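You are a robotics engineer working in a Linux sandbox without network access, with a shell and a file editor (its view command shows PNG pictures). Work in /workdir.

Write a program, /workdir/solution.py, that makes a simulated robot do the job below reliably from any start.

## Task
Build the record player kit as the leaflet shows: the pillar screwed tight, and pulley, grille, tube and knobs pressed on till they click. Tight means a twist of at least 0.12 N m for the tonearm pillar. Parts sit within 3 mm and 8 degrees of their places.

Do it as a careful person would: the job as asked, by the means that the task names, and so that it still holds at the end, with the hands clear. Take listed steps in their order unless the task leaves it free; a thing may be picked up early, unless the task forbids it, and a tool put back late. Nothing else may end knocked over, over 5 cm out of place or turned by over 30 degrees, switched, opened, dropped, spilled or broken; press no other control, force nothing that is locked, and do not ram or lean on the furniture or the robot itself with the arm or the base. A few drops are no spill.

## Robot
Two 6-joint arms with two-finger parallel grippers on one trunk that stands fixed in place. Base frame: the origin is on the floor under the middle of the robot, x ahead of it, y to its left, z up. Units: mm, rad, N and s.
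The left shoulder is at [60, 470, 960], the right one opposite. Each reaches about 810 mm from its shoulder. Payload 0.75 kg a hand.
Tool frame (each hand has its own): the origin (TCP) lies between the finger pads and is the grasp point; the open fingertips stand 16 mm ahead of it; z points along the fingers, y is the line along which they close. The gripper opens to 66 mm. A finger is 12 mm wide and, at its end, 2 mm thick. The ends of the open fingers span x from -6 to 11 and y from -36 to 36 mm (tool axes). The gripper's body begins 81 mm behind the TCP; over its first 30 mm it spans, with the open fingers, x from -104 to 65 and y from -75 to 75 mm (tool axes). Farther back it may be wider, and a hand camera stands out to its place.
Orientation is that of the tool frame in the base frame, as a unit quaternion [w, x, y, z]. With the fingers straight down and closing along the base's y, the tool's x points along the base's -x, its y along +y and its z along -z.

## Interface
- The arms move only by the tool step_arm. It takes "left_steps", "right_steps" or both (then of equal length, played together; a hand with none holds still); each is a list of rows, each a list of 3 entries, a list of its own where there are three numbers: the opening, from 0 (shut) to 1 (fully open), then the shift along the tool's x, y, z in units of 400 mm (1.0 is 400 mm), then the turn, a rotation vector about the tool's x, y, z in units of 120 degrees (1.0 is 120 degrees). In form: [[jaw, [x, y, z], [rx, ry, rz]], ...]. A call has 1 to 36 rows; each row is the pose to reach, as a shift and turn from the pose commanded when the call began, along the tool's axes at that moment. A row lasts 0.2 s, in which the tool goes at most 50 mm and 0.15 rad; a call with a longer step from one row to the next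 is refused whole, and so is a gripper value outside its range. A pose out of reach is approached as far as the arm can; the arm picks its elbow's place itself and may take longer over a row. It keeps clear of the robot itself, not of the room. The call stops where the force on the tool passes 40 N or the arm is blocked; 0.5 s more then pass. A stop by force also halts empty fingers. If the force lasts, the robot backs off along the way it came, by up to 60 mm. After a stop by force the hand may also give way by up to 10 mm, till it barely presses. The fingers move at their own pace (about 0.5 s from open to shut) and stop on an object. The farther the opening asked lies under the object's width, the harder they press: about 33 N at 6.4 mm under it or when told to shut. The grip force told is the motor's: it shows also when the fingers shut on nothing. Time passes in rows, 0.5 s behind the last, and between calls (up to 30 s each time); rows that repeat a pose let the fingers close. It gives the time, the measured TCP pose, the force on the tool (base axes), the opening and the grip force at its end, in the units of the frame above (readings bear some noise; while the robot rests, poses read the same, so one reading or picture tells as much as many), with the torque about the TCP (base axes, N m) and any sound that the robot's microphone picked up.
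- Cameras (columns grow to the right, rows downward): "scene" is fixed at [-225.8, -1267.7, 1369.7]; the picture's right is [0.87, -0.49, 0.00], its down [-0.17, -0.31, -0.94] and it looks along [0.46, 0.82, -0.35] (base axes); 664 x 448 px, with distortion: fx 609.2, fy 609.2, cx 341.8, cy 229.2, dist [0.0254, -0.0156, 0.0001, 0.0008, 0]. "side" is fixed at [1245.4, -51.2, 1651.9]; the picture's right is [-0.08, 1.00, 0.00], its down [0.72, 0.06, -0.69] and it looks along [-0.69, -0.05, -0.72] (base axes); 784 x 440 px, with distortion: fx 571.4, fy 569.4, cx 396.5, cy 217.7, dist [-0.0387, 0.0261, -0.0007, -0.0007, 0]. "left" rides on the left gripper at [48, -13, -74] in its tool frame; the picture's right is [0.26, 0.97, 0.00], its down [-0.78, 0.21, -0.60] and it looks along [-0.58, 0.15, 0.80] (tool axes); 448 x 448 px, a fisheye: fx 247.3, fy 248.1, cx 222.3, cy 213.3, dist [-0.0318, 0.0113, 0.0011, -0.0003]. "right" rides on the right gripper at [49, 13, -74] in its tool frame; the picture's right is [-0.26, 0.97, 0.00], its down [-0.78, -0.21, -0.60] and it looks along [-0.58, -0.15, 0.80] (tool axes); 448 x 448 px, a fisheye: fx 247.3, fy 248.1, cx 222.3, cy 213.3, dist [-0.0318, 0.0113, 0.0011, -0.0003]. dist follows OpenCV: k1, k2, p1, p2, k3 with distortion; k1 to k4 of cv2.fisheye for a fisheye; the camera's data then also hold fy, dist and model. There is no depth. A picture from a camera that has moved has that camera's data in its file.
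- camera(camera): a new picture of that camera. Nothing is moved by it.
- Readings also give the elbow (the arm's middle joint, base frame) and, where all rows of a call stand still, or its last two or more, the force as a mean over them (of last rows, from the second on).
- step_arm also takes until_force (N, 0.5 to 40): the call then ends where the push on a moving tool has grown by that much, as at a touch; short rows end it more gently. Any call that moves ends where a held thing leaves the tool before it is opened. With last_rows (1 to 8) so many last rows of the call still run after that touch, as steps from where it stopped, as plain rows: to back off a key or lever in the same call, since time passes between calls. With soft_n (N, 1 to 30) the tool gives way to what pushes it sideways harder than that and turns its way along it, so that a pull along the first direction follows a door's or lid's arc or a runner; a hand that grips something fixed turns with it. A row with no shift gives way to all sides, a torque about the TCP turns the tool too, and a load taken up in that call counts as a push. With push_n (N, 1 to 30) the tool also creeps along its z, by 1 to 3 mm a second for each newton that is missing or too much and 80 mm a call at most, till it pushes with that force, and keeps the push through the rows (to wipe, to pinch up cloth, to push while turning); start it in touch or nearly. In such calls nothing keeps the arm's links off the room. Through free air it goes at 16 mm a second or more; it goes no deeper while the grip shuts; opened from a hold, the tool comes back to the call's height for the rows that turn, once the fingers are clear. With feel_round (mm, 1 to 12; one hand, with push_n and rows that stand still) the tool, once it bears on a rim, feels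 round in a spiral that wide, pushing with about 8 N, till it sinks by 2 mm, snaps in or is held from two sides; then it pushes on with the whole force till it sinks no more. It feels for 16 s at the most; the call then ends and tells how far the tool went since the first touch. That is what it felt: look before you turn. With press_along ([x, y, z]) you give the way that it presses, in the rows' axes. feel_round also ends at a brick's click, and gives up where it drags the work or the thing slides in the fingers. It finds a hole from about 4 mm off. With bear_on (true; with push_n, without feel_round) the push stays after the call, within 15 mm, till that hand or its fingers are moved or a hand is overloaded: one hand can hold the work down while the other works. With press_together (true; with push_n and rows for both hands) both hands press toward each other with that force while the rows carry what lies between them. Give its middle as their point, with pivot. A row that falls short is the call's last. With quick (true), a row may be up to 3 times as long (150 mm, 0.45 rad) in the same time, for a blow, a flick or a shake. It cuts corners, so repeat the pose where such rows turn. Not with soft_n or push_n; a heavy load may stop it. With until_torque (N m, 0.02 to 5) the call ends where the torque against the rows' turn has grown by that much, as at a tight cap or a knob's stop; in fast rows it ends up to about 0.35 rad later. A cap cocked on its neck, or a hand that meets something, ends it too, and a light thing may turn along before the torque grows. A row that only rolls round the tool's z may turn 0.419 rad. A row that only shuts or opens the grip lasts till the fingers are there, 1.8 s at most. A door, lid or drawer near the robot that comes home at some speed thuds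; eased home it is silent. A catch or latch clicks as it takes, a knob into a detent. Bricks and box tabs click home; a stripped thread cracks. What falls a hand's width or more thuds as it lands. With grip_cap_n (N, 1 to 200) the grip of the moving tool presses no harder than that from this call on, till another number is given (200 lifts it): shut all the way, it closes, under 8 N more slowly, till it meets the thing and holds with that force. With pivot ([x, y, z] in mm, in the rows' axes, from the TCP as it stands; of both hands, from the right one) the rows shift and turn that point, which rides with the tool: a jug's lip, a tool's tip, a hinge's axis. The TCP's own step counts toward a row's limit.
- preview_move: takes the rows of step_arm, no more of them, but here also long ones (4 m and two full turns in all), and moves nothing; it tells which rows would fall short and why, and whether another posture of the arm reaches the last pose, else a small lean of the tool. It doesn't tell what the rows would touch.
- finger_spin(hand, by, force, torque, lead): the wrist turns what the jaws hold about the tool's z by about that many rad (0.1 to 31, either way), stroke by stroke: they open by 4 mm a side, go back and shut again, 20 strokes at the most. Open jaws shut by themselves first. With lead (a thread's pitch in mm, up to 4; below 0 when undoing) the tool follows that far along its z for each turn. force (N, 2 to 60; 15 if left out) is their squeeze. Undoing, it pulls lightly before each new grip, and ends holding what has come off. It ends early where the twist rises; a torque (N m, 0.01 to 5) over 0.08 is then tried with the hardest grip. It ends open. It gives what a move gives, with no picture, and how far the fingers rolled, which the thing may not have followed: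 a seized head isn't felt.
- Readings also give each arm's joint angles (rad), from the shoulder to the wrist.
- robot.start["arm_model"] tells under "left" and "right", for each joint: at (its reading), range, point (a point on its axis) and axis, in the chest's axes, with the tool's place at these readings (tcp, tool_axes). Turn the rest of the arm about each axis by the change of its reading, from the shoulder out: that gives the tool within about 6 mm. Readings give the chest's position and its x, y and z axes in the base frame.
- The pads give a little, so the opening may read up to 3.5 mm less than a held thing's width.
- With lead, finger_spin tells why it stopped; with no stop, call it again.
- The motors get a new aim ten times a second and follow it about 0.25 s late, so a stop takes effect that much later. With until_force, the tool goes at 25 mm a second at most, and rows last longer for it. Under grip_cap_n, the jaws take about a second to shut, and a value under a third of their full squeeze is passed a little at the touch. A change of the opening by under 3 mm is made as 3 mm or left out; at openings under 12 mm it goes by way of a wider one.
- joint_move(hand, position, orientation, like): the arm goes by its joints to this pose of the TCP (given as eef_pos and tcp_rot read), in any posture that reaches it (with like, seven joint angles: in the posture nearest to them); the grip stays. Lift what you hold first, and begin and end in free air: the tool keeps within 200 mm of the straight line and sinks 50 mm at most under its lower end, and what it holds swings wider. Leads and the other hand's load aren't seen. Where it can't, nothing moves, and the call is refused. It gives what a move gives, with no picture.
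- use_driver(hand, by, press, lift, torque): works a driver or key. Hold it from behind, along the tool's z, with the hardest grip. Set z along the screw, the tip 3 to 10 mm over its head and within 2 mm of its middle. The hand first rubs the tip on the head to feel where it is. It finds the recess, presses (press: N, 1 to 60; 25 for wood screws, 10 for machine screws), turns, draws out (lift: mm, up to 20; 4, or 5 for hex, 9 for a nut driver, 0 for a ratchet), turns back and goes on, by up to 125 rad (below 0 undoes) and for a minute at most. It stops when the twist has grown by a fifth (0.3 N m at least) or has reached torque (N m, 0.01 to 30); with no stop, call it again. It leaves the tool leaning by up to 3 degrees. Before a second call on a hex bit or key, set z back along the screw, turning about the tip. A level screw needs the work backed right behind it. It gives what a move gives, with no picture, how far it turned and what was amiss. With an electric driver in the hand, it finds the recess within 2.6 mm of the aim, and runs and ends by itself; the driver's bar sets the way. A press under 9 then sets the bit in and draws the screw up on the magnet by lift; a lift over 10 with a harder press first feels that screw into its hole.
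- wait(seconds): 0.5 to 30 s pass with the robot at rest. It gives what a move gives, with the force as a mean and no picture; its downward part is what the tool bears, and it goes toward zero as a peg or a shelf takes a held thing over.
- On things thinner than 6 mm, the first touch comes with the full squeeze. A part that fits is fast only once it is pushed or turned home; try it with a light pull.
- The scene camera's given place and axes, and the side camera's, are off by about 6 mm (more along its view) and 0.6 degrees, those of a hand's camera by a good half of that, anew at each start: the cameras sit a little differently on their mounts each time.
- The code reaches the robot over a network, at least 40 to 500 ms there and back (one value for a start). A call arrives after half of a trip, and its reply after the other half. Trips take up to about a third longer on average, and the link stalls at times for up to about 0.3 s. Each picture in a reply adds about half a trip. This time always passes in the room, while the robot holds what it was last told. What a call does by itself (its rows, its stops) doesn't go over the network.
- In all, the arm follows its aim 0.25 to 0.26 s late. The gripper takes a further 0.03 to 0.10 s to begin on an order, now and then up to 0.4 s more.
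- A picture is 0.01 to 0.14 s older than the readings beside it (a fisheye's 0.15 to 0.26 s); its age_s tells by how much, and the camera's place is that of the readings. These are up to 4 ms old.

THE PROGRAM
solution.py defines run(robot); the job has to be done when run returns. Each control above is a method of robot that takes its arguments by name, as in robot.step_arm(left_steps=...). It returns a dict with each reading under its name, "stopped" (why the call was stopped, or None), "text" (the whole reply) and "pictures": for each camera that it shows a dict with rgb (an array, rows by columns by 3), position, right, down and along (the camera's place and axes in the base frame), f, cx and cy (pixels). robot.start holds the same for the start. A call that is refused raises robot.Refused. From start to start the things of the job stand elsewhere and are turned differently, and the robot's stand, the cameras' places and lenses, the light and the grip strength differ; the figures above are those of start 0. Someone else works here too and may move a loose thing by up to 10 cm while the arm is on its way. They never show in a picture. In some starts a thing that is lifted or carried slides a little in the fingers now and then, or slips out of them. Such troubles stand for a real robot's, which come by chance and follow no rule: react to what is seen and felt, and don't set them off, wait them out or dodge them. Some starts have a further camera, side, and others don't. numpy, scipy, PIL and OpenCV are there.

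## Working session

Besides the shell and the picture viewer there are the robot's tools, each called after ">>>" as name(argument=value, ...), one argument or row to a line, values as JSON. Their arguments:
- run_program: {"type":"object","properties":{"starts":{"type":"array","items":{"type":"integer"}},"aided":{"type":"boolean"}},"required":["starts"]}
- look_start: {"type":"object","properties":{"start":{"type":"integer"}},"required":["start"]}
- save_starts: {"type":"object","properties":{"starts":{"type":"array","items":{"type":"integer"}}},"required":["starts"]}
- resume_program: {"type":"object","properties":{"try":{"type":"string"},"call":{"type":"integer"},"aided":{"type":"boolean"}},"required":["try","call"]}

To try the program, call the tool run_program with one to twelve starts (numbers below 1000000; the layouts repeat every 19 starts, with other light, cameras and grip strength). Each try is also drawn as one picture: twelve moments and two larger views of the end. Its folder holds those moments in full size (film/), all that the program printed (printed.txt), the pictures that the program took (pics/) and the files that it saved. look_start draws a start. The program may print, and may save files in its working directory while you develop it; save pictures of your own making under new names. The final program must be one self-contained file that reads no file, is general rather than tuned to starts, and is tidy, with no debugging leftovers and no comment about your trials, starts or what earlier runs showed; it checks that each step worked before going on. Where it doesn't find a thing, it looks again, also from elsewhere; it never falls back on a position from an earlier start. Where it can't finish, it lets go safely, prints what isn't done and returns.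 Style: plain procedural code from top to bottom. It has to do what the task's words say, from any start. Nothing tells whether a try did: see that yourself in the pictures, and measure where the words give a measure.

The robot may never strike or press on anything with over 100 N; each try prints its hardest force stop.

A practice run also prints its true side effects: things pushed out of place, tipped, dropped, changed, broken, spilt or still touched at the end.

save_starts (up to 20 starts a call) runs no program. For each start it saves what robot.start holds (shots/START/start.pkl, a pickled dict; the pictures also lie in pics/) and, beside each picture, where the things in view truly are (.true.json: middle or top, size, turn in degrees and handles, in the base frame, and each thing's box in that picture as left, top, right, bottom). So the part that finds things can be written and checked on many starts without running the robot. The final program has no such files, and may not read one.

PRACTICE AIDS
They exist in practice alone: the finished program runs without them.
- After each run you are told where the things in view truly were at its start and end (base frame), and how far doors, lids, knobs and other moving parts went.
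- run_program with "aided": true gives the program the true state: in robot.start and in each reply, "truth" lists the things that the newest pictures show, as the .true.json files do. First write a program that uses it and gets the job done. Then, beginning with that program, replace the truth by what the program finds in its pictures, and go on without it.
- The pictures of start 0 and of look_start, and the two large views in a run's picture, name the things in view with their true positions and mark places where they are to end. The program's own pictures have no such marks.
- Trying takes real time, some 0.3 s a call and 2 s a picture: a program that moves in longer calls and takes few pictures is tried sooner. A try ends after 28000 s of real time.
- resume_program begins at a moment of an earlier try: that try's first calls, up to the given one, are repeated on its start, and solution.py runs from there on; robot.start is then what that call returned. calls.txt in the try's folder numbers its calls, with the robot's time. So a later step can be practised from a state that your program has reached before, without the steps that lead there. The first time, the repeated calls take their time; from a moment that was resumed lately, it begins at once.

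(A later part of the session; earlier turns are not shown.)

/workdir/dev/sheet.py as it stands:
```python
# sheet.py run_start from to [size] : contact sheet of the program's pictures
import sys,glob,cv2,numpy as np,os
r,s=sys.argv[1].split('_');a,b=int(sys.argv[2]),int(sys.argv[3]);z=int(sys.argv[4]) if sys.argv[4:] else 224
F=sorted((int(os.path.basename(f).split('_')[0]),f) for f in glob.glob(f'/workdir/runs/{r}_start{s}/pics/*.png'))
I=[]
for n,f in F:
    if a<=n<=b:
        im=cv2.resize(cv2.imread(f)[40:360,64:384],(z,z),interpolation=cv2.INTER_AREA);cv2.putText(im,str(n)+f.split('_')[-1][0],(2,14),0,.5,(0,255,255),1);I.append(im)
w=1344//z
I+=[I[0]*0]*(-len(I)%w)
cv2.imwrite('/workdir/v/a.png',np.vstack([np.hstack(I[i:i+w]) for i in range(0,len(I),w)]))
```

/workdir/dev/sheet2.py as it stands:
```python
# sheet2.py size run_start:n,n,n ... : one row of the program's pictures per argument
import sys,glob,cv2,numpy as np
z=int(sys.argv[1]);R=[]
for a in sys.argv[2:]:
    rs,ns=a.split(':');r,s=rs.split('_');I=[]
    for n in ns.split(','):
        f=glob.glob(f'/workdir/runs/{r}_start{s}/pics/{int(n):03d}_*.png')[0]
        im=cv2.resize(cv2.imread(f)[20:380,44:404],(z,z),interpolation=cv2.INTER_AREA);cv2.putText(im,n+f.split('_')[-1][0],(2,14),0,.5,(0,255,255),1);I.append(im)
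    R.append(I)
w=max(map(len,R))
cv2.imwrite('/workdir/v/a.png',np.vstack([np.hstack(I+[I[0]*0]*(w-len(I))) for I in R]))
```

View /workdir/v/a.png

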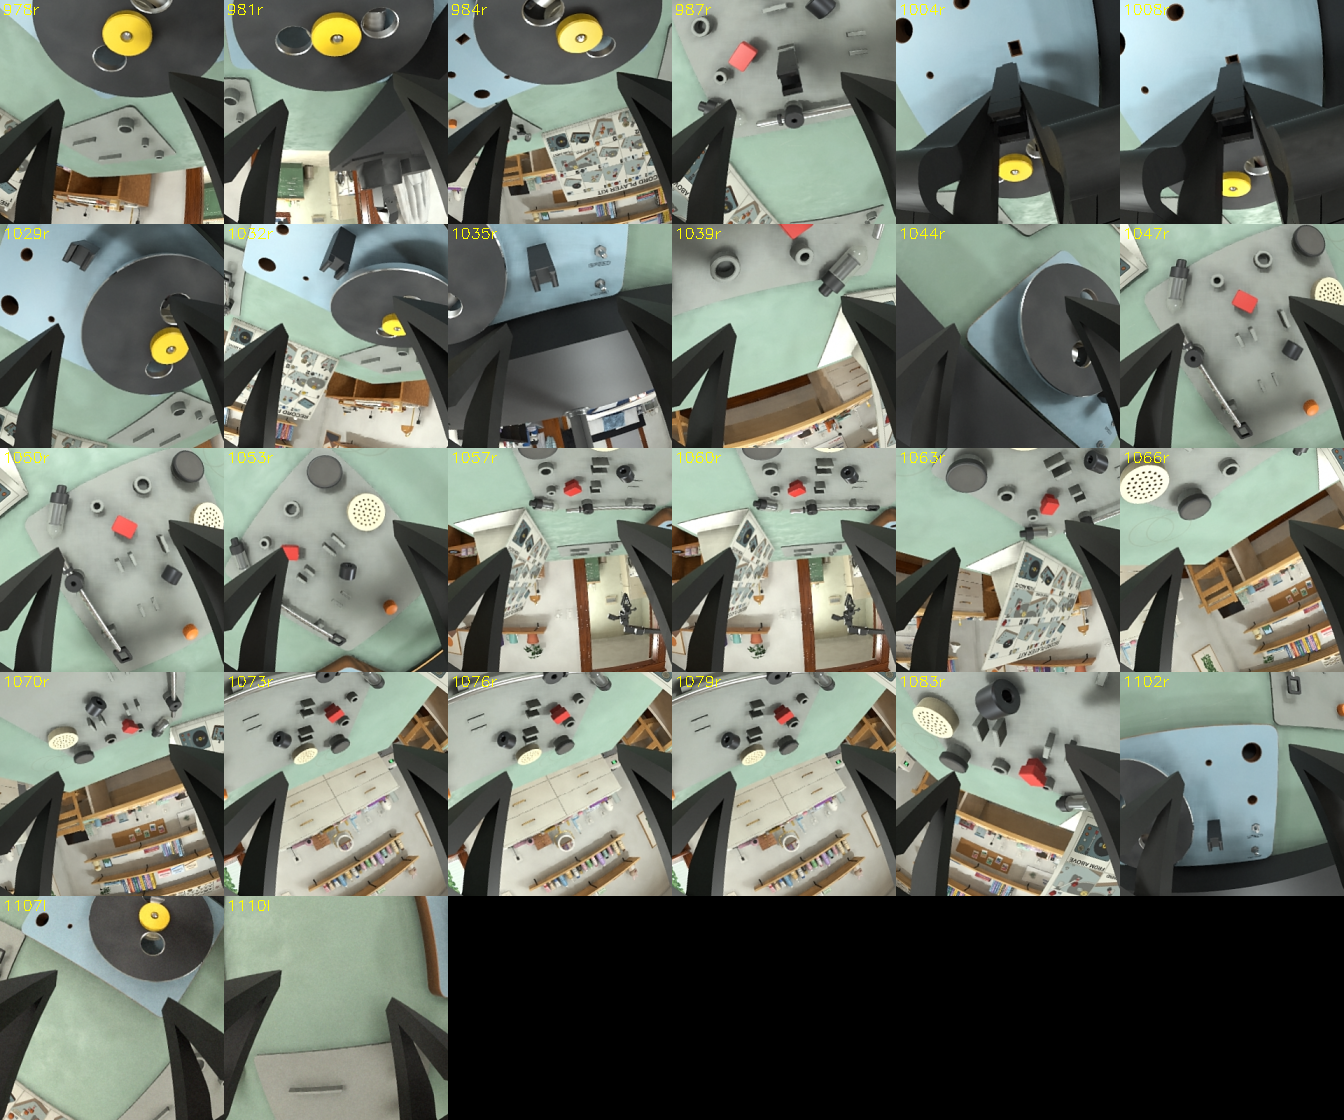

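```bash
cd /workdir && cat src/45_finding.py src/25_kit.py
```

```text
# ---------------------------------------------------------------- finding things

SURE = 0.45                               # a score at which a search needs to go no further
CLEAR = 0.3                               # a score below which a find needs a closer look
LIKELY = 0.14                             # a score below which a part counts as not seen
EXPECTED = 0.09                           # the same for a part at the place where it should be
FAINT = 0.04                              # a score below which a find isn't worth a closer look
PERCH = {"platter": 14, "tonearm": 8}     # how high these parts lie on their holders
KNOBS = ("knob 1", "knob 2")              # parts whose ends differ only by a bore
EVEN_ENDED = ("pulley", "idler", "adapter", "counterweight")    # parts whose two ends look the same
# Parts whose ends differ only in their pins: the distances from the body's middle to the flat end
# and to the middle of the ball-shaped end, and the radius of that ball.
PINS = {"hub": (28, 28, 4.0), "pillar": (33, 34, 2.5)}


def shape_of(name):
    return SHAPES[name.rstrip(" 12")]


def obstacles(cell, without=()):
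    """The solids of all things whose poses are known."""
    return np.concatenate([NO_SOLIDS] + [placed(shape_of(name)["solids"], pose)
                                         for name, pose in cell["poses"].items() if name not in without])


def near(solids, place, distance):
    return solids[gaps(solids, place[None])[:, 0] < distance]


def middle(name, pose):
    hull = shape_of(name)["hull"]
    return transform(pose, (hull.min(0) + hull.max(0)) / 2)


def radius_of(name):
    return length(shape_of(name)["hull"] - middle(name, HERE)).max()


def set_down(name, poses, place, floor):
    """These poses of a part, shifted so that it lies on a floor at a place."""
    lowest = transform(poses, shape_of(name)["hull"])[..., 2].min(-1)
    return make_pose(None, np.c_[(place - middle(name, poses))[:, :2], floor - lowest]) @ poses


def flipped(name, pose):
    """The pose of a part that is turned end for end about the middle of its body."""
    body = shape_of(name)["solids"]["frame"][0]
    return pose @ body @ FLIP @ inverse(body)


def floor_at(cell, places):
    """The height of the table, tray, plinth or platter under a place or an array of them."""
    floors = np.full(np.shape(places)[:-1], TABLE)
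    for name in {*TRAYS, "plinth", "platter"} & cell["poses"].keys():
        body = placed(SHAPES[name]["solids"][:1], cell["poses"][name])
        height = body["frame"][0, 2, 3]
        over = gaps(body, np.reshape(places, (-1, 3)) * [1, 1, 0] + height * UP).reshape(floors.shape) < 0
        floors = np.maximum(floors, over * (height + body["half"][0, 2]))
    return floors


def over_table(cell, places, margin):
    """Which places lie within the table's ends."""
    return np.abs(places[..., 1] - np.mean([cell["poses"][tray][1, 3] for tray in TRAYS])) < 600 - margin


def best_views(views, place, radius, count, blockers=NO_SOLIDS):
    """The views that show a place best, from different sides."""
    sights = np.array([view["pose"][:3, 3] for view in views]) - place
    worth = np.array([sample(view["free"], project(view, np.vstack([ring_round(place, radius), place]))).mean() ** 3 for view in views])
    worth *= np.minimum(unit(sights)[:, 2], 0.8) ** 2 / length(sights) / (1 + hidden(blockers, place + sights, place + 0 * sights))
    chosen = []
    while len(chosen) < count and worth.max() > 0.0004:
        chosen.append(worth.argmax())
        worth *= np.minimum(length(unit(sights) - unit(sights[chosen[-1]])) / 0.5, 1)
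    return [views[index] for index in chosen]


def resting_poses(name, place, floor, tilts):
    """The ways in which a part may lie at a place with these tilts."""
    step = min(0.3, 7 / radius_of(name))
    poses = []
    for tilt in tilts:
        yaws = spaced(0, 2 * np.pi, step / max(np.sin(tilt), 0.01) if KIT[name]["round"] else step)
        poses += [turn("z", yaws) @ turn("y", tilt) @ turn("z", spin) for spin in KIT[name]["spins"][:None if tilt else 1]]
    return set_down(name, np.concatenate(poses), place, floor)


def at_rest(name, pose):
    """Whether a part has a tilt at which it rests on a level floor."""
    return np.abs(np.arccos(np.clip(pose[2, 2], -1, 1)) - KIT[name]["tilts"]).min() < 0.06


def gliding(name, pose, tilt, height):
    """The information in a pose that is free to glide and swivel, and known so well in tilt and height."""
    lever = np.eye(6)
    lever[3:, :3] = np.cross(middle(name, HERE), np.eye(3))
    lever = np.kron(np.eye(2), pose[:3, :3]) @ lever
    return lever.T @ stiffness([tilt, tilt, 0.3], [8, 8, height]) @ lever


def likely_places(cell, name, views):
    """Where the views show the part's main finish and some edges, off the things that are known, and how strongly."""
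    body = shape_of(name)["solids"][0]
    finish = body["finish"]
    known = [transform(pose, shape_of(other)["hull"][::2]) for other, pose in cell["poses"].items()
             if other != name and other in (*KIT, "leaflet")]
    field = FIELD + np.maximum(floor_at(cell, FIELD) - TABLE - TRAY_HEIGHT, 0)[..., None] * UP
    alike, busy, total = np.zeros((3,) + field.shape[:2], np.float32)
    for view in views:
        unknown = view["free"].copy()
        for hull in known:
            if transform(inverse(view["pose"]), hull)[:, 2].min() > 0:
                cv2.fillConvexPoly(unknown, cv2.convexHull(project(view, hull).astype(np.int32)), 0)
        pixels, sight = project(view, field), view["pose"][:3, 3] - field
        weight = sample(cv2.erode(unknown, np.ones((5, 5))), pixels) * (150 * sight[..., 2] / dot(sight, sight)) ** 3
        contrast = cv2.morphologyEx(view["rgb"], cv2.MORPH_GRADIENT, np.ones((5, 5)))
        alike += weight * likeness(sample(view["rgb"], pixels), finish, 1 if finish in (METAL, CREAM) else 0)
        busy += weight * np.clip(sample(contrast, pixels).max(-1) / 0.15 - 0.4, 0, 1)
        total += weight
    heat = np.prod([cv2.GaussianBlur(layer / (total + 0.05), (0, 0), max(1.8, body["half"].max() / 10)) for layer in (alike, busy)], 0)
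    beside_furniture = gaps(obstacles(cell, KIT), FIELD.reshape(-1, 3)).min(0).reshape(heat.shape) < 7
    heat *= over_table(cell, FIELD, 15) / (1 + beside_furniture)
    others = obstacles(cell, (name, *TRAYS, "plinth"))
    while heat.max() > 0.02:
        place = field.reshape(-1, 3)[heat.argmax()]
        taken = len(near(others, place, 2)) > 0
        if not taken:
            yield place, heat.max()
        heat[length(field - place) < (10 if taken else max(26, body["half"].max()))] = 0


def judge(cell, name, views, pose):
    """How well the views bear out a part at a pose. It must not float, run into other things, or borrow their outlines."""
    shape, centre = shape_of(name), middle(name, pose)
    others, body = near(obstacles(cell, (name,)), centre, 150), shape["solids"][:1]
    core = transform(pose, 0.75 * shape["hull"][gaps(body, shape["hull"])[0] < 0.1] + 0.25 * body["frame"][0, :3, 3])
    room = np.minimum(gaps(others, core).min(0, initial=9), core[:, 2] + 2 - TABLE)
    lookalikes = others[(others["finish"] == PAPER) | (others["finish"] == GREY) & (others["half"][:, 0] < 50) & (pose[2, 2] < 0.97)]
    borrowed = np.mean([hidden(lookalikes, core + 50 * unit(core - view["pose"][:3, 3]), core) for view in views])
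    floating = transform(pose, shape["hull"])[:, 2].min() - floor_at(cell, centre) - PERCH.get(name, 0)
    natural = abs(floating) < 2 and at_rest(name, pose)
    return (agreement(views, shape, pose, others) * np.clip(1 - 4 * np.mean(room < -1) - 0.8 * borrowed, 0, 1)
            * np.interp(floating + PERCH.get(name, 0) / 2, [-12, -7, 14, 28], [0, 1, 1, 0]) * (1 if natural else 0.85))


def still_there(cell, name, views):
    """Whether the views show a loose part about where it was."""
    pose, shape = cell["poses"][name], shape_of(name)
    others = near(obstacles(cell, (name,)), middle(name, pose), 150)
    return agreement(views, shape, refine(views, shape, pose, stiffness(0.02, 1.5), others)[0], others) > EXPECTED


def best_of(cell, name, views, poses):
    return max(((judge(cell, name, views, pose), pose) for pose in poses), key=lambda found: found[0])


def bore_shown(views, pose, blockers):
    """How strongly the views speak for a bore in a knob's underside, or against it. A bore may look dark or bright."""
    points, proof = transform(pose, np.vstack([ring_round(0 * UP, 2), ring_round(0 * UP, 6.5)])), 0.0
    for view in views:
        eye, pixels = view["pose"][:3, 3], project(view, points)
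        if sample(view["free"], pixels).mean() > 0.85 and not hidden(blockers, eye, points).any():
            bore, face = sample(view["rgb"], pixels)[:, 0].reshape(2, -1) + 1e-3
            contrast = min(np.abs(bore / beside - 1).mean() for beside in (face, np.median(face)))
            proof += max(unit(pose[:3, 3] - eye) @ pose[:3, 2] - 0.25, 0) * min(contrast - 0.1, 0.2)
    return proof


def long_pin_shown(name, views, pose, blockers):
    """How strongly the views speak for a part's upper pin being its longer one, or against it. Something
    must stand out from the background where only that pin reaches."""
    (flat, ball, radius), body = PINS[name], placed(SHAPES[name]["solids"][:1], pose)
    frame, proof = body["frame"][0], 0.0
    for view in views:
        eye = view["pose"][:3, 3]
        sight = transform(inverse(frame), eye) - flat * UP
        across, sine = unit(np.cross(UP, sight)), length(unit(sight)[:2]) + 1e-9
        short, long = flat + (radius - 0.7) * abs(unit(sight)[2]) / sine, ball + radius / sine
        heights = np.add.outer([short - 1.2 / sine, (short + long) / 2, long + 1.2 / sine], [-0.4, 0, 0.4])
        points = heights[..., None, None] * UP + np.outer([-radius - 2, radius + 2, -0.4 * radius, 0, 0.4 * radius], across)
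        pixels, near_side = project(view, points, frame), transform(frame, points.reshape(-1, 3) + radius * unit(sight))
        if sine > 0.5 and sample(view["free"], pixels).all() and not hidden(np.concatenate([blockers, body]), eye, near_side).any():
            beside, pin = np.split(sample(view["rgb"], pixels), [2], 2)
            background = np.concatenate([beside, beside.mean(2, keepdims=True)], 2)
            within, between, beyond = length(pin[:, :, :, None] - background[:, :, None]).min(-1).mean((1, 2))
            proof += min(150 * sine ** 2 / length(sight), 1) * np.clip((2 * between - within - beyond) / (max(within, between) + 0.05), -1, 1)
    return proof


def right_way_round(name, views, pose, blockers):
    """The pose of a part or its reverse, if its bore or the tips of its pins speak for that.
    A part that stands on a pin is in its holder, which speaks for its being upright."""
    if name in KNOBS:
        return max(pose, flipped(name, pose), key=lambda way: bore_shown(views, way, blockers))
    if name not in PINS:
        return pose
    edges = SHAPES[name]["edges"]
    heights = edges["point"][:, 2]
    tips = dict(SHAPES[name], edges=edges[(heights < heights.min() + 3) | (heights > heights.max() - 3.5)])
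    return max(pose, flipped(name, pose), key=lambda way: (
        np.log(agreement(views, tips, way, blockers) + 0.01) + 0.6 * long_pin_shown(name, views, way, blockers)
        + 0.25 * way[2, 2] + 2.5 * (way[2, 2] > 0.95)))


def find_at(cell, name, views, place):
    """The best pose of a part near a place, with its score. It may rest on the floor or lean on something."""
    shape, radius, kit = shape_of(name), radius_of(name), KIT[name]
    others, floor = near(obstacles(cell, (name,)), place, radius + 80), floor_at(cell, place)
    views = best_views(views, place, radius, 4, others)
    if not views:
        return 0.0, None
    span, grain = (20, 2) if radius < 30 else (30, 2) if radius < 50 else (110, 3)
    guesses = search(views[:3], shape, resting_poses(name, place, floor + PERCH.get(name, 0), kit["tilts"]), span, grain, 3)
    poses = [refine(views, shape, guess, gliding(name, guess, 0.005, 0.1), others, (6, 4, 2, 1.5))[0] for guess in guesses]
    score, pose = best_of(cell, name, views, poses)
    guesses = [pose]
    if score < SURE:
        leaning = np.radians([22, 50, 76, 104, 130][:3 if name in EVEN_ENDED else 5] if kit["round"] else [-18, 18])
        place, span = (place, span) if span < 50 else (middle(name, pose), 40)
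        guesses += [search(views[:3], shape, resting_poses(name, place, floor + rise, tilts), span, grain, 1)[0]
                    for rise, tilts in ((1, leaning), (1 if name in PERCH else 11, kit["tilts"]))]
    poses = [pose] + [refine(views, shape, guess, stiffness(0.3, 8), others, (6, 4, 3, 2, 1.5))[0] for guess in guesses]
    return best_of(cell, name, views, poses + [flipped(name, pose) for pose in poses if kit["round"] and name not in EVEN_ENDED])


def polish(cell, name, views, pose):
    """Jog a fit that may have caught on a shadow or a highlight. Gives the best score and pose."""
    shape, centre = shape_of(name), shift(*middle(name, HERE))
    others = near(obstacles(cell, (name,)), middle(name, pose), 150)
    sizes = np.abs(shape["hull"] - centre[:3, 3]).max(0)
    spread = np.r_[np.minimum(7 / np.maximum(np.roll(sizes, 1), np.roll(sizes, 2)), 0.3), 2.5, 2.5, 2.5]
    score = judge(cell, name, views, pose)
    for _ in range(16):
        guess = pose @ centre @ from_twist(cell["dice"].normal(0, spread)) @ inverse(centre)
        score, pose = best_of(cell, name, views, [pose, refine(views, shape, guess, stiffness(0.3, 8), others, (6, 4, 3, 2, 1.5))[0]])
    return score, right_way_round(name, views, pose, others)


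def candidates(cell, name, views):
    """Poses that a part may have anywhere in the views, with their scores, the best first."""
    found, enough = [], 0.0
    for place, heat in itertools.islice(likely_places(cell, name, views), 10):
        if heat < enough:
            break
        score, pose = find_at(cell, name, views, place)
        enough = max(enough, 1.8 * score * heat) if score < SURE else np.inf
        if score > FAINT:
            found.append((score, pose))
    return sorted(found, key=lambda one: -one[0])


def find_furniture(cell, name, views, place):
    """The pose of a tray or of the leaflet, which stands level somewhere round a place."""
    shape = SHAPES[name]
    poses = shift(*place) @ turn("z", np.arange(-0.4, 0.41, 0.04))
    guess = search(best_views(views, np.array(place), 120, 6), shape, poses, 180, 6, 1)[0]
    return refine(views, shape, guess, stiffness([1e-4, 1e-4, 0.1], [10, 10, 0.01]), obstacles(cell, (name,)), (8, 5, 3, 2))[0]


# ---------------------------------------------------------------- the kit

TABLE, TRAY_HEIGHT, PLINTH_HEIGHT = 740.0, 6.0, 40.0
TRAYS = ("left tray", "right tray")
FLIP, ALONG_Y, ACROSS = turn("x", np.pi), turn("x", -np.pi / 2), turn("z", np.pi / 2)
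HOLES = {"motor": (13.4, -105, -36), "bush": (9.4, -55, 0), "pillar": (4.3, 55, 62),
         "speaker": (13.5, 112, 72), "tube": (7.4, 112, 5)}    # radius and place in the plinth's top
POST, REST_SLOT, KNOB_SHAFTS = shift(-92, -17.3, 0), shift(55, -28, 0), (shift(117, -40, 0), shift(117, -84, 0))
LEAFLET_PAGE = turn("y", -1.045) @ shift(153, 0, 0)


def tray(rings, *others):
    """A tray with its holders. A ring is given by its place, radius and height."""
    return join(block(GREY, 150, 125, -TRAY_HEIGHT, 0, corner=12), *others,
                *[rod(GREY, radius, 0, height, shift(x, y, 0)) for x, y, radius, height in rings],
                *[bore(GREY, radius - 4, x, y, height) for x, y, radius, height in rings])


def ring(finish, radius, inner, height, bevel):
    return join(rod(finish, radius, 0, height, bevel=bevel), bore(finish, inner, 0, 0, height), bore(finish, inner, 0, 0, 0, FLIP))


SHAPES = {
    "plinth": join(
        plain(block(SKY, 150, 110, 8 - PLINTH_HEIGHT, 0, corner=16)), patch(SKY, 149, 109, 15.5, HERE),
        mark(SKY, 7.4, 5.4, 0, REST_SLOT, -1), *[bore(SKY, *hole, 0) for hole in HOLES.values()],
        plain(rod(METAL, 6, 0, 12, POST)), plain(rod(METAL, 2.5, 12, 24, POST)),
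        *[plain(rod(METAL, radius, 0, top, shaft)) for shaft in KNOB_SHAFTS for radius, top in ((6.6, 3), (3, 14))]),
    "left tray": tray([(-110, 85, 13, 19), (-110, 0, 8.7, 21), (-110, -85, 17, 21)], plain(rod(GREY, 20, 0, 14, shift(50, 0, 0)))),
    "right tray": tray([(114, 30, 8.2, 13), (114, -30, 11, 11), (114, -93, 17.4, 15)],
                       *[block(GREY, 11, 2, 0, 16, shift(39, y, 0)) for y in (-39, -21)],
                       *[plain(block(GREY, 8, 2, 0, 13, shift(39, y, 0))) for y in (21, 39)],
                       *[plain(block(GREY, 5, 2.5, 0, 18, shift(-41, y, 0))) for y in (87, 103)],
                       plain(rod(GREY, 10, 0, 10, shift(52, 95, 0)))),
    "leaflet": join(plain(block(PAPER, 160, 214, -80, 0, LEAFLET_PAGE)), patch(PAPER, 153, 211, 0, LEAFLET_PAGE)),
    "robot": join(block(DARK, 170, 600, 750, 835)),
    "hand": join(block(DARK, 40, 50, -75, -25), block(DARK, 45, 95, -122, -55), rod(DARK, 65, -260, -100),
                 block(DARK, 112, 46, -160, -60, shift(-25, 0, 0))),
    "under the tonearm": join(block(DARK, 18, 72, -90, 0, shift(0, -86, 0))),
    "motor": join(rod(BLUE, 15, 0, 9, bevel=1), rod(METAL, 11.9, -19.6, 0), rod(METAL, 1.8, 9, 21.4)),
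    "bush": join(ring(BRASS, 14, 4.7, 9, 0.6), rod(BRASS, 7.9, -18, 0), bore(BRASS, 4.7, 0, 0, 18, FLIP)),
    "idler": ring(RED, 15, 3.2, 11, 1),
    "pulley": ring(BRASS, 7, 2.6, 14, 1),
    "hub": join(rod(CREAM, 25, 0, 16, bevel=0.5), rod(METAL, 3.4, -20, 0), rod(METAL, 3.4, 16, 38), rod(METAL, 2, 38, 40)),
    "platter": join(rod(DARK, 84.5, 0, 10), bore(DARK, 15.6, 36, 0, 10), bore(DARK, 15.6, -36, 0, 10), bore(DARK, 4.8, 0, 0, 10)),
    "adapter": ring(YELLOW, 19, 4.1, 11, 1.6),
    "rest": join(block(DARK, 9, 7, 0, 47), block(DARK, 6, 4, -14, 0),
                 *[block(DARK, 2.2, 7, 47, 56, shift(x, 0, 0)) for x in (-6.8, 6.8)]),
    "pillar": join(rod(METAL, 11.5, 0, 43, bevel=1), rod(METAL, 2.5, -11.5, 0), rod(METAL, 2, 43, 58)),
    "tonearm": join(
        rod(DARK, 11, -8, 8), bore(DARK, 3.5, 0, 0, 8), rod(METAL, 3.8, -121, -11, ALONG_Y),
        rod(DARK, 7, 15, 18, ALONG_Y), rod(METAL, 3.7, 11, 44, ALONG_Y),
        block(DARK, 10.6, 14.5, -3, 3, shift(0, -135.5, 0), 3), mark(DARK, 6.5, 9.3, 0, shift(0, -136, 3), -1)),
    "counterweight": ring(STEEL, 12, 4.5, 18, 1.5),
    "cartridge": join(block(RED, 9, 11.8, 0, 10), block(RED, 6, 9, -11, 0), plain(rod(METAL, 0.6, -14, -11))),
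    "tube": join(rod(DARK, 11, 0, 12), rod(DARK, 5.9, -10, 0), rod(METAL, 6.5, 12, 38), rod(GLASS, 10, 12, 55)),
    "speaker": join(rod(DARK, 21, 0, 9, bevel=1.2), rod(METAL, 12, -14, 0)),
    "grille": join(rod(CREAM, 25, 0, 14, bevel=0.5), bore(CREAM, 22, 0, 0, 0, FLIP)),
    "knob": join(rod(ORANGE, 11, 0, 16), bore(ORANGE, 4, 0, 0, 0, FLIP)),
}


def part(parent, seat, depth, grips, tilts, spins=None, click=False, reversible=False):
    """A part slides down its own z by depth into its seat on its parent. A grip is a frame whose y the
    fingers close along, and a width. On a level floor the part rests at one of its tilts and, unless it
    is round, at one of its spins. These angles are degrees."""
    grips = [(shift(0, 0, frame) if np.isscalar(frame) else frame, width) for frame, width in grips]
    return {"parent": parent, "seat": seat, "depth": depth, "grips": grips, "tilts": np.radians(tilts),
            "spins": np.radians(spins or [0]), "round": spins is None, "click": click, "reversible": reversible}


def in_hole(name):
    return shift(*HOLES[name][1:], 0)


KIT = {    # in the order of the leaflet
    "motor": part("plinth", in_hole("motor"), 20, [(4.5, 30), (-9, 24)], (0, 81)),
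    "bush": part("plinth", in_hole("bush"), 18, [(4.5, 28), (-9, 16)], (0, 71, 180)),
    "pulley": part("motor", shift(0, 0, 10), 11.5, [(7, 14)], (0, 90), click=True),
    "idler": part("plinth", POST @ shift(0, 0, 12), 12, [(5.5, 30)], (0, 90), reversible=True),
    "hub": part("bush", shift(0, 0, 9), 20, [(8, 50), (28, 7), (-11, 7)], (0, 44, 90, 134)),
    "platter": part("hub", shift(0, 0, 16), 24, [(shift(0, 0, 5) @ ACROSS, 43)], (0,), (0, 36, 72, 108, 144)),
    "adapter": part("platter", shift(0, 0, 10), 14, [(5.5, 38)], (0, 90), reversible=True),
    "rest": part("plinth", REST_SLOT, 14, [(34, 14), (shift(0, 0, 40) @ ACROSS, 18)], (0, 90), (0, 90)),
    "pillar": part("plinth", in_hole("pillar"), 11.5, [(33, 23), (22, 23)], (0, 90)),
    "tonearm": part("pillar", shift(0, 0, 51), 15, [(turn("z", angle), 22) for angle in np.radians([90, -90, 60, -60, 120, -120])]
                    + [(shift(0, -35, 0) @ turn("z", angle), 8) for angle in np.radians([90, -90])], (0,), (0,)),
    "counterweight": part("tonearm", ALONG_Y @ shift(0, 0, 18), 26, [(9, 24)], (0, 90), reversible=True),
    "cartridge": part("tonearm", shift(0, -136, 3), 11, [(shift(0, 0, 5) @ ACROSS, 18), (5, 24)]
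                      + [(shift(4, 0, -0.5) @ turn("x", angle), 22) for angle in np.radians([90, -90])], (0, 74, 180), (0, 90)),
    "tube": part("plinth", in_hole("tube"), 10, [(7, 22), (28, 20)], (0, 91), click=True),
    "speaker": part("plinth", in_hole("speaker"), 14, [(4.5, 42), (-7, 24)], (0, 57, 180)),
    "grille": part("speaker", shift(0, 0, 1), 8, [(7, 50)], (0, 90, 180), click=True),
    "knob 1": part("plinth", KNOB_SHAFTS[0] @ shift(0, 0, 3), 11, [(8, 22)], (0, 90, 180), click=True),
    "knob 2": part("plinth", KNOB_SHAFTS[1] @ shift(0, 0, 3), 11, [(8, 22)], (0, 90, 180), click=True),
}
SEARCH_ORDER = ("platter", "adapter", "idler", "motor", "bush", "knob 1", "knob 2", "cartridge", "hub", "grille",
                "tonearm", "rest", "pulley", "speaker", "tube", "pillar", "counterweight")    # the most distinct first


# ---------------------------------------------------------------- the gripper

FINGER = np.array([    # sections of a finger: z, least and most x, inner and outer y from the pad
    [15.9, -1.7, 8.5, 0.0, 2.5],
    [0.0, -6.3, 11.5, 0.0, 9.5],
    [-38.0, -20.0, 19.0, 4.0, 28.0],
    [-53.0, -26.0, 27.0, 6.0, 33.0],
    [-75.0, -25.0, 25.0, 0.0, 40.0]])


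def finger_sections(heights, width):
    """The corners of both fingers at these tool heights: finger, height, corner, xyz."""
    low, high, inner, outer = (np.interp(-heights, -FINGER[:, 0], column) for column in FINGER.T[1:])
    corners = np.array([(x, y + width / 2, heights) for x, y in ((low, inner), (high, inner), (high, outer), (low, outer))])
    return corners.transpose(2, 0, 1) * np.array([[1, 1, 1], [1, -1, 1]])[:, None, None]


def hand_points(width):
    """Points all over the hand, the denser the nearer they are to the fingertips."""
    corners = finger_sections(np.array([15.9, 11, 5, -2, -10, -19, -29, -40, -53, -65]), width)
    rail = itertools.product((-25, 25), range(-75, 76, 15), (-75, -102))
    housing = [(x, y, z) for y in range(-26, 27, 13)
               for x, z in ((-45, -98), (-64, -98), (-82, -98), (-100, -98), (-109, -110), (-117, -122), (46, -72), (66, -72), (66, -95))]
    wrist = itertools.product((-35, 35), (-35, 35), (-150, -230))
    return np.vstack([corners.reshape(-1, 3), (corners + np.roll(corners, 1, 2)).reshape(-1, 3) / 2, [*rail, *housing, *wrist]])


def fingertip_shape():
    """The outline that the tips of the open fingers show to their own camera."""
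    lines = np.array([[(-1.7, 33, 15.9), (-8, 34.5, -5), (-1, 0, 0)], [(-1.7, 33, 15.9), (8, 33, 15.9), (0, 0, 1)],
                      [(8.4, 35, 15.9), (12.3, 45, -5), (0, 1, 0)]])
    edges = [records(EDGE, HERE, np.linspace(start, end, 10)[1:-1], unit(end - start), out, -UP, UP, True, DARK)
             for start, end, out in np.vstack([lines, lines * [1, -1, 1]])]
    return {"solids": NO_SOLIDS, "edges": np.concatenate(edges)}
```

```bash
cd /workdir && ls runs/059_start20905/pics | grep png | sed 's/.png//' | sort -n | awk -F_ '$1>330 && $1<900 {printf "%s%s ", $1, substr($2,1,1)}'; python dev/sheet.py 059_20905 440 760 192
```

```text
332l 347l 351l 374l 379l 382l 385l 414l 417l 421l 425r 441r 445r 465r 469r 472r 476r 479r 482r 487l 490l 493l 498l 502l 505l 508l 511l 515l 518l 521l 524l 529l 532l 537r 540r 543r 547r 551r 554r 558r 573r 577r 592r 607r 622r 640r 653r 656r 659r 662r 666r 680r 684r 705r 708r 711r 715l 731l 734l 737l 742r 755r 760r 774r 797r 800r 803r 809l 825l 829l 847l 850l 853l 856l 879l 882l 886l 892l 
```

View /workdir/v/a.png

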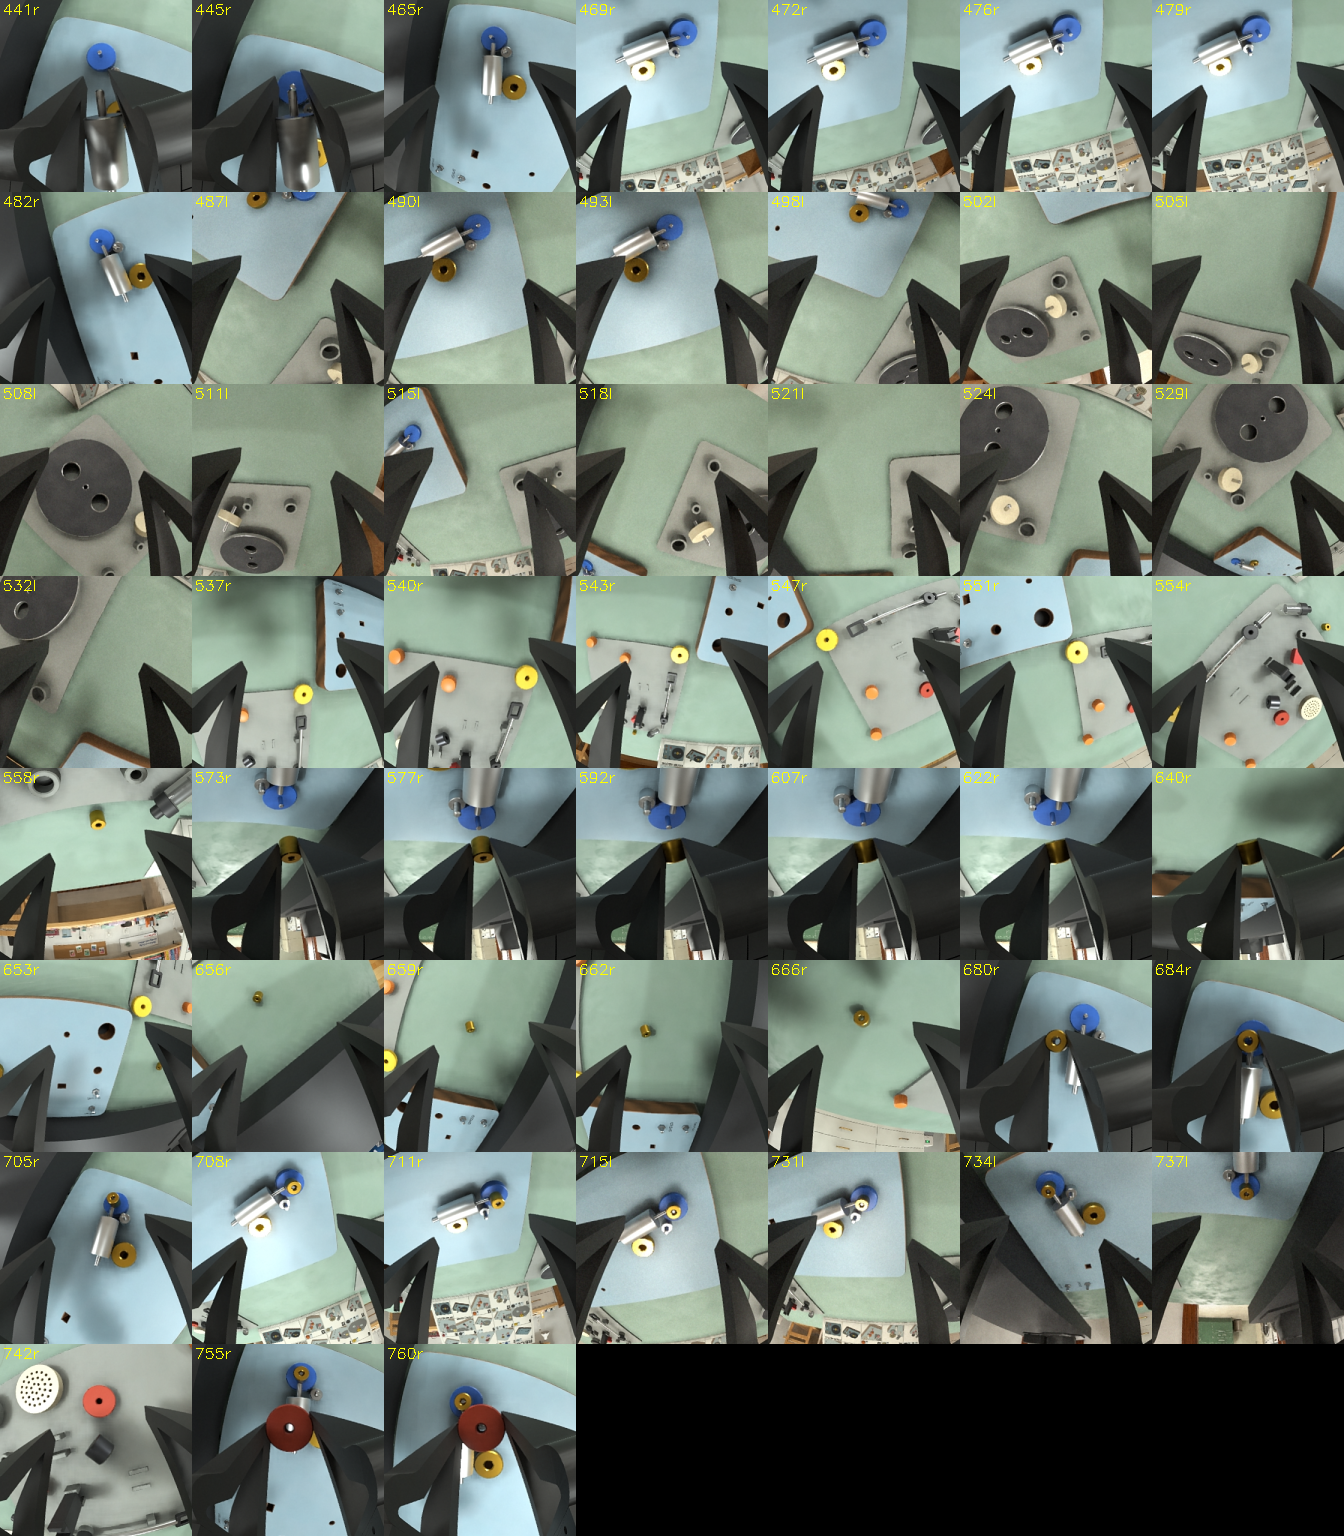

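```bash
cd /workdir && python dev/sheet2.py 448 059_20905:425,441,445; sed -n 422,446p runs/059_start20905/calls.txt | tr '\n' ';'; cat runs/059_start20905/pics/425_right.json; cat src/60_planning.py
```

```text
422 658.1 s step_arm;423 659.0 s step_arm;424 659.2 s camera;425 660.6 s step_arm;426 661.6 s step_arm;427 661.8 s camera;428 663.9 s step_arm;429 664.9 s joint_move;430 665.8 s step_arm;431 666.0 s camera;432 667.5 s step_arm;433 668.5 s step_arm;434 668.7 s camera;435 672.9 s step_arm;436 673.9 s step_arm;437 674.1 s camera;438 679.2 s step_arm;439 682.2 s step_arm;440 683.1 s joint_move;441 684.0 s step_arm;442 684.3 s camera;443 687.0 s step_arm;444 687.9 s step_arm;445 688.1 s camera;446 689.5 s step_arm;{"position": [673.9, -241.8, 891.4], "right": [0.0298, -0.9881, -0.1508], "down": [-0.9987, -0.023, -0.0468], "along": [0.0428, 0.152, -0.9875], "f": 247.3, "cx": 222.3, "cy": 213.3, "fy": 248.1, "dist": [-0.0318, 0.0113, 0.0011, -0.0003], "model": "fisheye", "age_s": 0.206}

# ---------------------------------------------------------------- planning grasps

PINCH_DEPTHS = {7: 0, 11.5: 0.15, 14: 0.7, 15.5: 2}     # tool z at which a part may be pinched, and how poor that is
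SPARE = 9.0                                              # by how much the fingers open beyond a part's width
STANDOFF = 45.0                                          # how far the tool stands back before it reaches for a part
REGRASP = 2.5                                            # what it costs to put a part down and take it anew
TOP_HEAVY = ("hub", "rest", "pillar", "cartridge", "tube")    # parts that don't stand upright on the table
WEBS = np.array([(-78.5, -16.9, 0.624, 36), (-136, -36, 0, 31), (141, 72, 0, 24), (112, 101, np.pi / 2, 24)])
WEB_SPAN = 44.0    # the plinth is held by a web beside a hole: its place, the heading across it, and its width


def spins_of(name, seated=False):
    """The turns about its own axis that make no difference to a part."""
    count = 24 if KIT[name]["round"] or (seated and name == "platter") else 1 if name == "tonearm" else 2
    return turn("z", np.arange(count) * 2 * np.pi / count)


def levelled(name, pose):
    """The same pose of a round part, spun so that its y is level."""
    return pose @ turn("z", heading(pose[2, :2])) if KIT[name]["round"] else pose


def holds_of(name):
    """The ways to hold a part: the tool's poses in its frame, the widths, and how poor each way is."""
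    pitches, solids, found = turn("y", np.pi - np.radians(np.arange(-180, 180, 7.5))), shape_of(name)["solids"], []
    for (frame, width), (depth, cost) in itertools.product(KIT[name]["grips"], PINCH_DEPTHS.items()):
        holds = frame @ pitches @ shift(-0.5 if name == "pillar" else -PINCH[0], 0, -depth)
        if name == "platter":
            holds = holds[(holds[:, 2, 2] < -0.75) & (depth < 15)]
        else:
            holds = holds[clearance(solids, holds, hand_points(width + 2), 1) > 0]
        cost += 0.1 * (frame is not KIT[name]["grips"][0][0]) + 1.5 * (width < 10)
        found += [(hold, width, cost + 12 * hold[2, 0] ** 2 * (name == "platter")) for hold in holds]
    return map(np.array, zip(*found))


def awkwardness(cell, hand, tools, widths, without):
    """How awkward each tool pose is with the fingers round a width; infinite where it is out of reach or blocked.
    The open fingers may rest on the floor. Poses like one that has just failed count as awkward too."""
    arm, solids = cell[hand], obstacles(cell, without)
    if "tonearm" in cell["fitted"].keys() - without:
        solids = np.concatenate([solids, placed(SHAPES["under the tonearm"]["solids"], cell["poses"]["tonearm"])])
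    floors, costs = solids["half"][:, 0] == 150, np.full(tools.shape[:-2], np.inf)
    for width in np.unique(widths):
        good = (tools[..., 2, 2] < -0.45) & (widths == width)
        for back in (0, STANDOFF):
            good[good] = within_limits(joints_for(arm, tools[good] @ shift(0, 0, -back)))
        poses, joints = tools[good], joints_for(arm, tools[good])
        spread, tips = hand_points(min(width + SPARE, JAW_OPEN)), finger_sections(np.array([15.9, 8]), width).reshape(-1, 3)
        spread_height, tip_height, body_height = (
            np.minimum(clearance(solids[floors], poses, points, 12), transform(poses, points)[..., 2].min(1) - TABLE)
            for points in (spread[spread[:, 2] > 0], tips, spread[spread[:, 2] < -15]))
        room = np.minimum.reduce([clearance(solids[~floors], poses, np.vstack([spread, tips]), 6), body_height - 4,
                                  clearance(solids[~floors], poses, spread[spread[:, 2] < -60], 14) - 8])
        costs[good] = (np.where((room > -1) & (tip_height > -0.3), 3 * (1 - room / 6) ** 2, np.inf)
                       + 0.3 * np.maximum(1.5 - spread_height, 0) + np.arccos(-poses[:, 2, 2].clip(-1, 1)) ** 2
                       + 2 * np.maximum(0.6 - joints[:, 2], 0) + np.maximum(0.6 - joints[:, 4], 0) + 0.005 * joints[:, 5] ** 4
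                       + np.interp(joints[:, 1], [1.1, 1.15, 1.2], [0, 0.3, 2]))
    for failed in cell["failed"]:
        costs += 1.5 * np.exp(-np.sum(((tools - failed) / [0.42, 0.42, 0.42, 120]) ** 2, (-1, -2)))
    return costs


def skewed_width(width, skew):
    """How wide a part is for fingers that meet it askew."""
    return np.minimum(width / np.cos(skew) + 14 * abs(np.tan(skew)), JAW_OPEN - SPARE)


def grasp_costs(cell, hand, name, pose, holds, widths, skew=0.0):
    """The tool poses that take a part in each hold, by hold and spin, and their costs."""
    pinches = levelled(name, pose) @ spins_of(name) @ holds[:, None] @ shift(*PINCH)
    tools = make_pose((turn("z", skew) @ pinches)[..., :3, :3], pinches[..., :3, 3]) @ shift(*-PINCH)
    return tools, awkwardness(cell, hand, tools, skewed_width(widths, skew)[:, None], (name,))


def seat_of(cell, name):
    return cell["poses"][KIT[name]["parent"]] @ KIT[name]["seat"]


def crossing_cost(cell, hand):
    """How bad it is that a hand at the tonearm's head reaches past the other one at its hub."""
    past = KIT["cartridge"]["seat"][1, 3] * cell["poses"]["plinth"][1, 1] * -np.sign(cell[hand]["shoulder"][1, 3])
    return np.inf if past > 45 else max(past, 0) ** 2 / 300


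def seating_costs(cell, hand, name, holds, widths):
    """The tool poses that seat a part in each hold, by hold and spin, and their costs. The camera should look
    along the way in, and the part may be let go before the last bit of that way."""
    seat, kit = seat_of(cell, name), KIT[name]
    seats, outward = seat @ spins_of(name, seated=True), seat[:3, 2]
    if kit["reversible"]:
        seats = np.vstack([seats, flipped(name, seats)])
    if name == "platter":    # its bore is so wide that it goes on at a tilt too
        seats = np.vstack(seats @ turn("x", 0.07 * np.arange(-3, 4)[:, None]))
    tools = seats @ holds[:, None]
    stations = [min(kit["depth"] - 6.5, 7)] if outward[2] > 0.5 else [0, 25, 50]
    costs = np.max([awkwardness(cell, hand, offset(tools, gap * outward), widths[:, None], (name,)) for gap in stations], 0)
    costs += 100 * (1 - (seats[:, :3, 2] @ outward) ** 2)
    slant = np.arccos(unit(tools[..., :3, :3] @ cell[hand]["mount"][:3, 3]) @ outward)
    if name == "cartridge":    # the other hand needs room to hold the tonearm down
        hub, toward_tail = cell["poses"]["tonearm"][:3, 3], cell["poses"]["tonearm"][:3, 1]
        toward_helper = unit((cell[OTHER[hand]]["shoulder"][:3, 3] - hub) * [1, 1, 0])
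        wrist, housing = transform(tools, (-20, 0, -110)) - hub, transform(tools, (-100, 0, -110)) - hub
        costs += crossing_cost(cell, hand)
        costs += np.maximum(wrist @ toward_helper - 30, 0) ** 2 / 1500 + np.maximum(housing @ toward_tail + 70, 0) ** 2 / 1000
    return tools, costs + (2 if outward[2] > 0.5 else 0.3) * np.maximum(slant - 0.6, 0) ** 2


def free_place(cell, hands, name):
    """A place on a free patch of the table, well within the reach of these hands."""
    places = FIELD[::4, ::4].reshape(-1, 3)
    places = places[over_table(cell, places, 130)]
    away = np.max([length((places - cell[hand]["shoulder"][:3, 3])[:, :2]) for hand in hands], 0)
    room = np.minimum(gaps(obstacles(cell, (name,)), places).min(0), 110)
    return places[(room - np.abs(away - 430) / 4 - np.maximum(away - 660, 0)).argmax()]


def staging_poses(name, place, tilts=None):
    """Poses in which a part may be put down at a place: those in which it rests, unless other tilts are given."""
    kit = KIT[name]
    tilts = [tilt for tilt in kit["tilts"] if tilt > 0 or name not in TOP_HEAVY] if tilts is None else tilts
    poses = [turn("z", yaw) @ turn("y", tilt) @ turn("z", spin) for tilt in tilts
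             for spin in kit["spins"][:2 if np.sin(tilt) > 0.1 else 1]
             for yaw in spaced(0, 2 * np.pi, 0.8 if np.sin(tilt) > 0.1 or not kit["round"] else 7)]
    return set_down(name, np.array(poses), place, TABLE)


def plan_route(cell, name, holds, widths, poor, left):
    """For each hand the cost that is left from each hold to the seat if stops may lie on the way, and these stops.
    A stop is a pose on the table with the cost that is left from there."""
    poses = np.vstack([staging_poses(name, free_place(cell, hands, name)) for hands in (HANDS[:1], HANDS[1:], HANDS)])
    grasps = {hand: np.array([grasp_costs(cell, hand, name, pose, holds, widths)[1].min(1) for pose in poses]) for hand in HANDS}
    for _ in range(3):
        onward = REGRASP + np.min([grasps[hand] + poor + left[hand] for hand in HANDS], (0, 2))
        left = {hand: np.minimum(left[hand], (grasps[hand] + onward[:, None]).min(0)) for hand in HANDS}
    return left, list(zip(poses, onward))


def plan_tumble(cell, name, holds, widths):
    """The same for a part that can't be turned over from one resting pose to the next. It is let go as near
    upright as may be, and topples."""
    poses = np.vstack([staging_poses(name, free_place(cell, (hand,), name), np.radians(range(70, 131, 10))) for hand in HANDS])
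    onward = 20 * (1 - poses[:, 2, 2])
    left = {hand: np.min([grasp_costs(cell, hand, name, pose, holds, widths)[1].min(1) + cost for pose, cost in zip(poses, onward)], 0)
            for hand in HANDS}
    return left, list(zip(poses, onward))


def best_grasp(cell, name, holds, widths, onward):
    """The best way to take a part from where it lies, given each hand's costs from each hold onward. A part
    that allows no proper grasp is met askew, so that it turns as the fingers shut."""
    for skews in ((0,), (-0.35, 0.35, -0.7, 0.7, -1, 1)):
        ways = list(itertools.product(HANDS, skews))
        tools, costs = map(np.array, zip(*[grasp_costs(cell, hand, name, cell["poses"][name], holds, widths, skew) for hand, skew in ways]))
        costs += np.array([onward[hand] + 2 * abs(skew) for hand, skew in ways])[..., None]
        way, hold, spin = np.unravel_index(costs.argmin(), costs.shape)
        if np.isfinite(costs.min()):
            break
    hand, skew = ways[way]
    return {"hand": hand, "tool": tools[way, hold, spin], "hold": holds[hold], "width": widths[hold],
            "span": skewed_width(widths[hold], skew), "cost": costs.min()}


def plan_pick(cell, name):
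    """The best way to take a part so that it gets to its seat, straight away or by way of stops."""
    holds, widths, poor = holds_of(name)
    left, stops = {hand: seating_costs(cell, hand, name, holds, widths)[1].min(1) for hand in HANDS}, []
    if name == "platter":    # it may swing square to the fingers
        left = {hand: np.maximum(costs, min(costs[poor.argmin()], 4 * REGRASP)) for hand, costs in left.items()}
    plan = best_grasp(cell, name, holds, widths, {hand: poor + left[hand] for hand in HANDS})
    if plan["cost"] > REGRASP + 1 or plan["span"] > plan["width"]:
        left, stops = plan_route(cell, name, holds, widths, poor, left)
        plan = best_grasp(cell, name, holds, widths, {hand: poor + left[hand] for hand in HANDS})
    if np.isinf(plan["cost"]) and cell["poses"][name][2, 2] < -0.5:
        left, stops = plan_tumble(cell, name, holds, widths)
        plan = best_grasp(cell, name, holds, widths, {hand: poor + left[hand] for hand in HANDS})
    return dict(plan, stops=stops)


def plan_put(cell, hand, stops):
    """The pose in which to leave the held part, and whether that is its seat or only a stop on the way."""
    arm = cell[hand]
    name, holds, widths = arm["held"], inverse(arm["held pose"])[None], np.array([arm["grip"]])
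    ways = [seating_costs(cell, hand, name, holds, widths)]
    for pose, onward in stops:
        tools, costs = grasp_costs(cell, hand, name, pose, holds, widths)
        ways.append((tools, costs + onward))
    best = np.argmin([costs.min() for _, costs in ways])
    tools, costs = ways[best]
    if np.isinf(costs.min()):
        raise Setback(f"the {name} can't reach its seat as it is held")
    return tools[0, costs.argmin()] @ arm["held pose"], best == 0


def plan_way(cell):
    """Poses through which to slide the plinth so that the hands reach the seats from above, and the parts in that way."""
    poses, plinth = cell["poses"], cell["poses"]["plinth"]
    rim = np.vstack([outline(150, 110, 16, 8)[0] - drop * UP for drop in (5, 20, 36)])
    seats = {"plinth": plinth}
    for name, kit in KIT.items():
        seats[name] = seats[kit["parent"]] @ kit["seat"]
    carriers = {name: nearest_hand(cell, poses.get(name, seats[name])[:3, 3]) for name in KIT}
    needs = [(name, hand, 530, 0.01) for name, hand in carriers.items()] + [("platter", carriers["platter"], 575, 0.05)]
    needs += [("pillar", hand, 620, 0.05) for hand in HANDS] + [("pillar", nearest_hand(cell, seats["pillar"][:3, 3]), 550, 0.2)]
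    goals = (FIELD[15:80:3, 90:210:4].reshape(-1, 3) - plinth[:3, 3]) * [1, 1, 0]
    strain = length(goals) / 10 + sum(weight * np.maximum(length((goals + (seats[name] - cell[hand]["shoulder"])[:3, 3])[:, :2]) - easy, 0) ** 2
                                      for name, hand, easy, weight in needs)
    solids = obstacles(cell, ("plinth", *KIT))
    least = min(clearance(solids, plinth[None], rim, 14)[0] - 2, 12)
    for goal, bend in itertools.product(goals[np.argsort(strain)], (0, 0.5, -0.2)):
        corners = np.array([0 * UP, goal * [0.5, bend / 2, 0], goal * [1, bend, 0], goal])
        path = offset(plinth, np.vstack([corners[:1]] + [np.linspace(start, end, int(np.ceil(length(end - start) / 30)) + 1)[1:]
                                                         for start, end in zip(corners, corners[1:])]))
        if clearance(solids, path[-1:], rim, 14)[0] > 12 and clearance(solids, path, rim, 14).min() > least:
            rooms = {name: clearance(placed(shape_of(name)["solids"], poses[name]), path, rim, 14)
                     for name in KIT if name in poses and name not in cell["fitted"]}
            return path, [name for name, room in rooms.items() if room.min() < min(room[0] - 2, 8)]
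    return plinth[None], []


def plan_slide(cell, stands):
    """The hand that slides the plinth, its tool's pose in the plinth's frame, the width of the web that it
    holds, and as many of the plinth's poses as it reaches."""
    webs, leans, spins, rolls = np.reshape(np.meshgrid(range(len(WEBS)), np.arange(-0.9, 0.91, 0.1), [0, np.pi], np.arange(-0.3, 0.31, 0.06)), (4, -1))
    x, y, across, widths = WEBS[webs.astype(int)].T
    holds = tool_pose(np.c_[x, y, 0 * x - 4], across + np.pi / 2, leans, spins, rolls) @ shift(*-PINCH)
    way = unit(transform(inverse(stands[0]), stands[-1, :3, 3]))
    costs = np.array([awkwardness(cell, hand, stands[:, None] @ holds, np.array([WEB_SPAN]), ("plinth",)) for hand in HANDS])
    costs = (np.maximum.accumulate(costs, 1) + 3 * leans ** 2 + 10 * rolls ** 2 + np.abs(x * way[1] - y * way[0]) / 60
             - 0.25 * np.arange(len(stands))[:, None])
    if np.isinf(costs.min()):
        raise Setback("the plinth's holes are out of reach")
    side, last, hold = np.unravel_index(costs.argmin(), costs.shape)
    return HANDS[side], holds[hold], widths[hold], stands[:last + 1]
```

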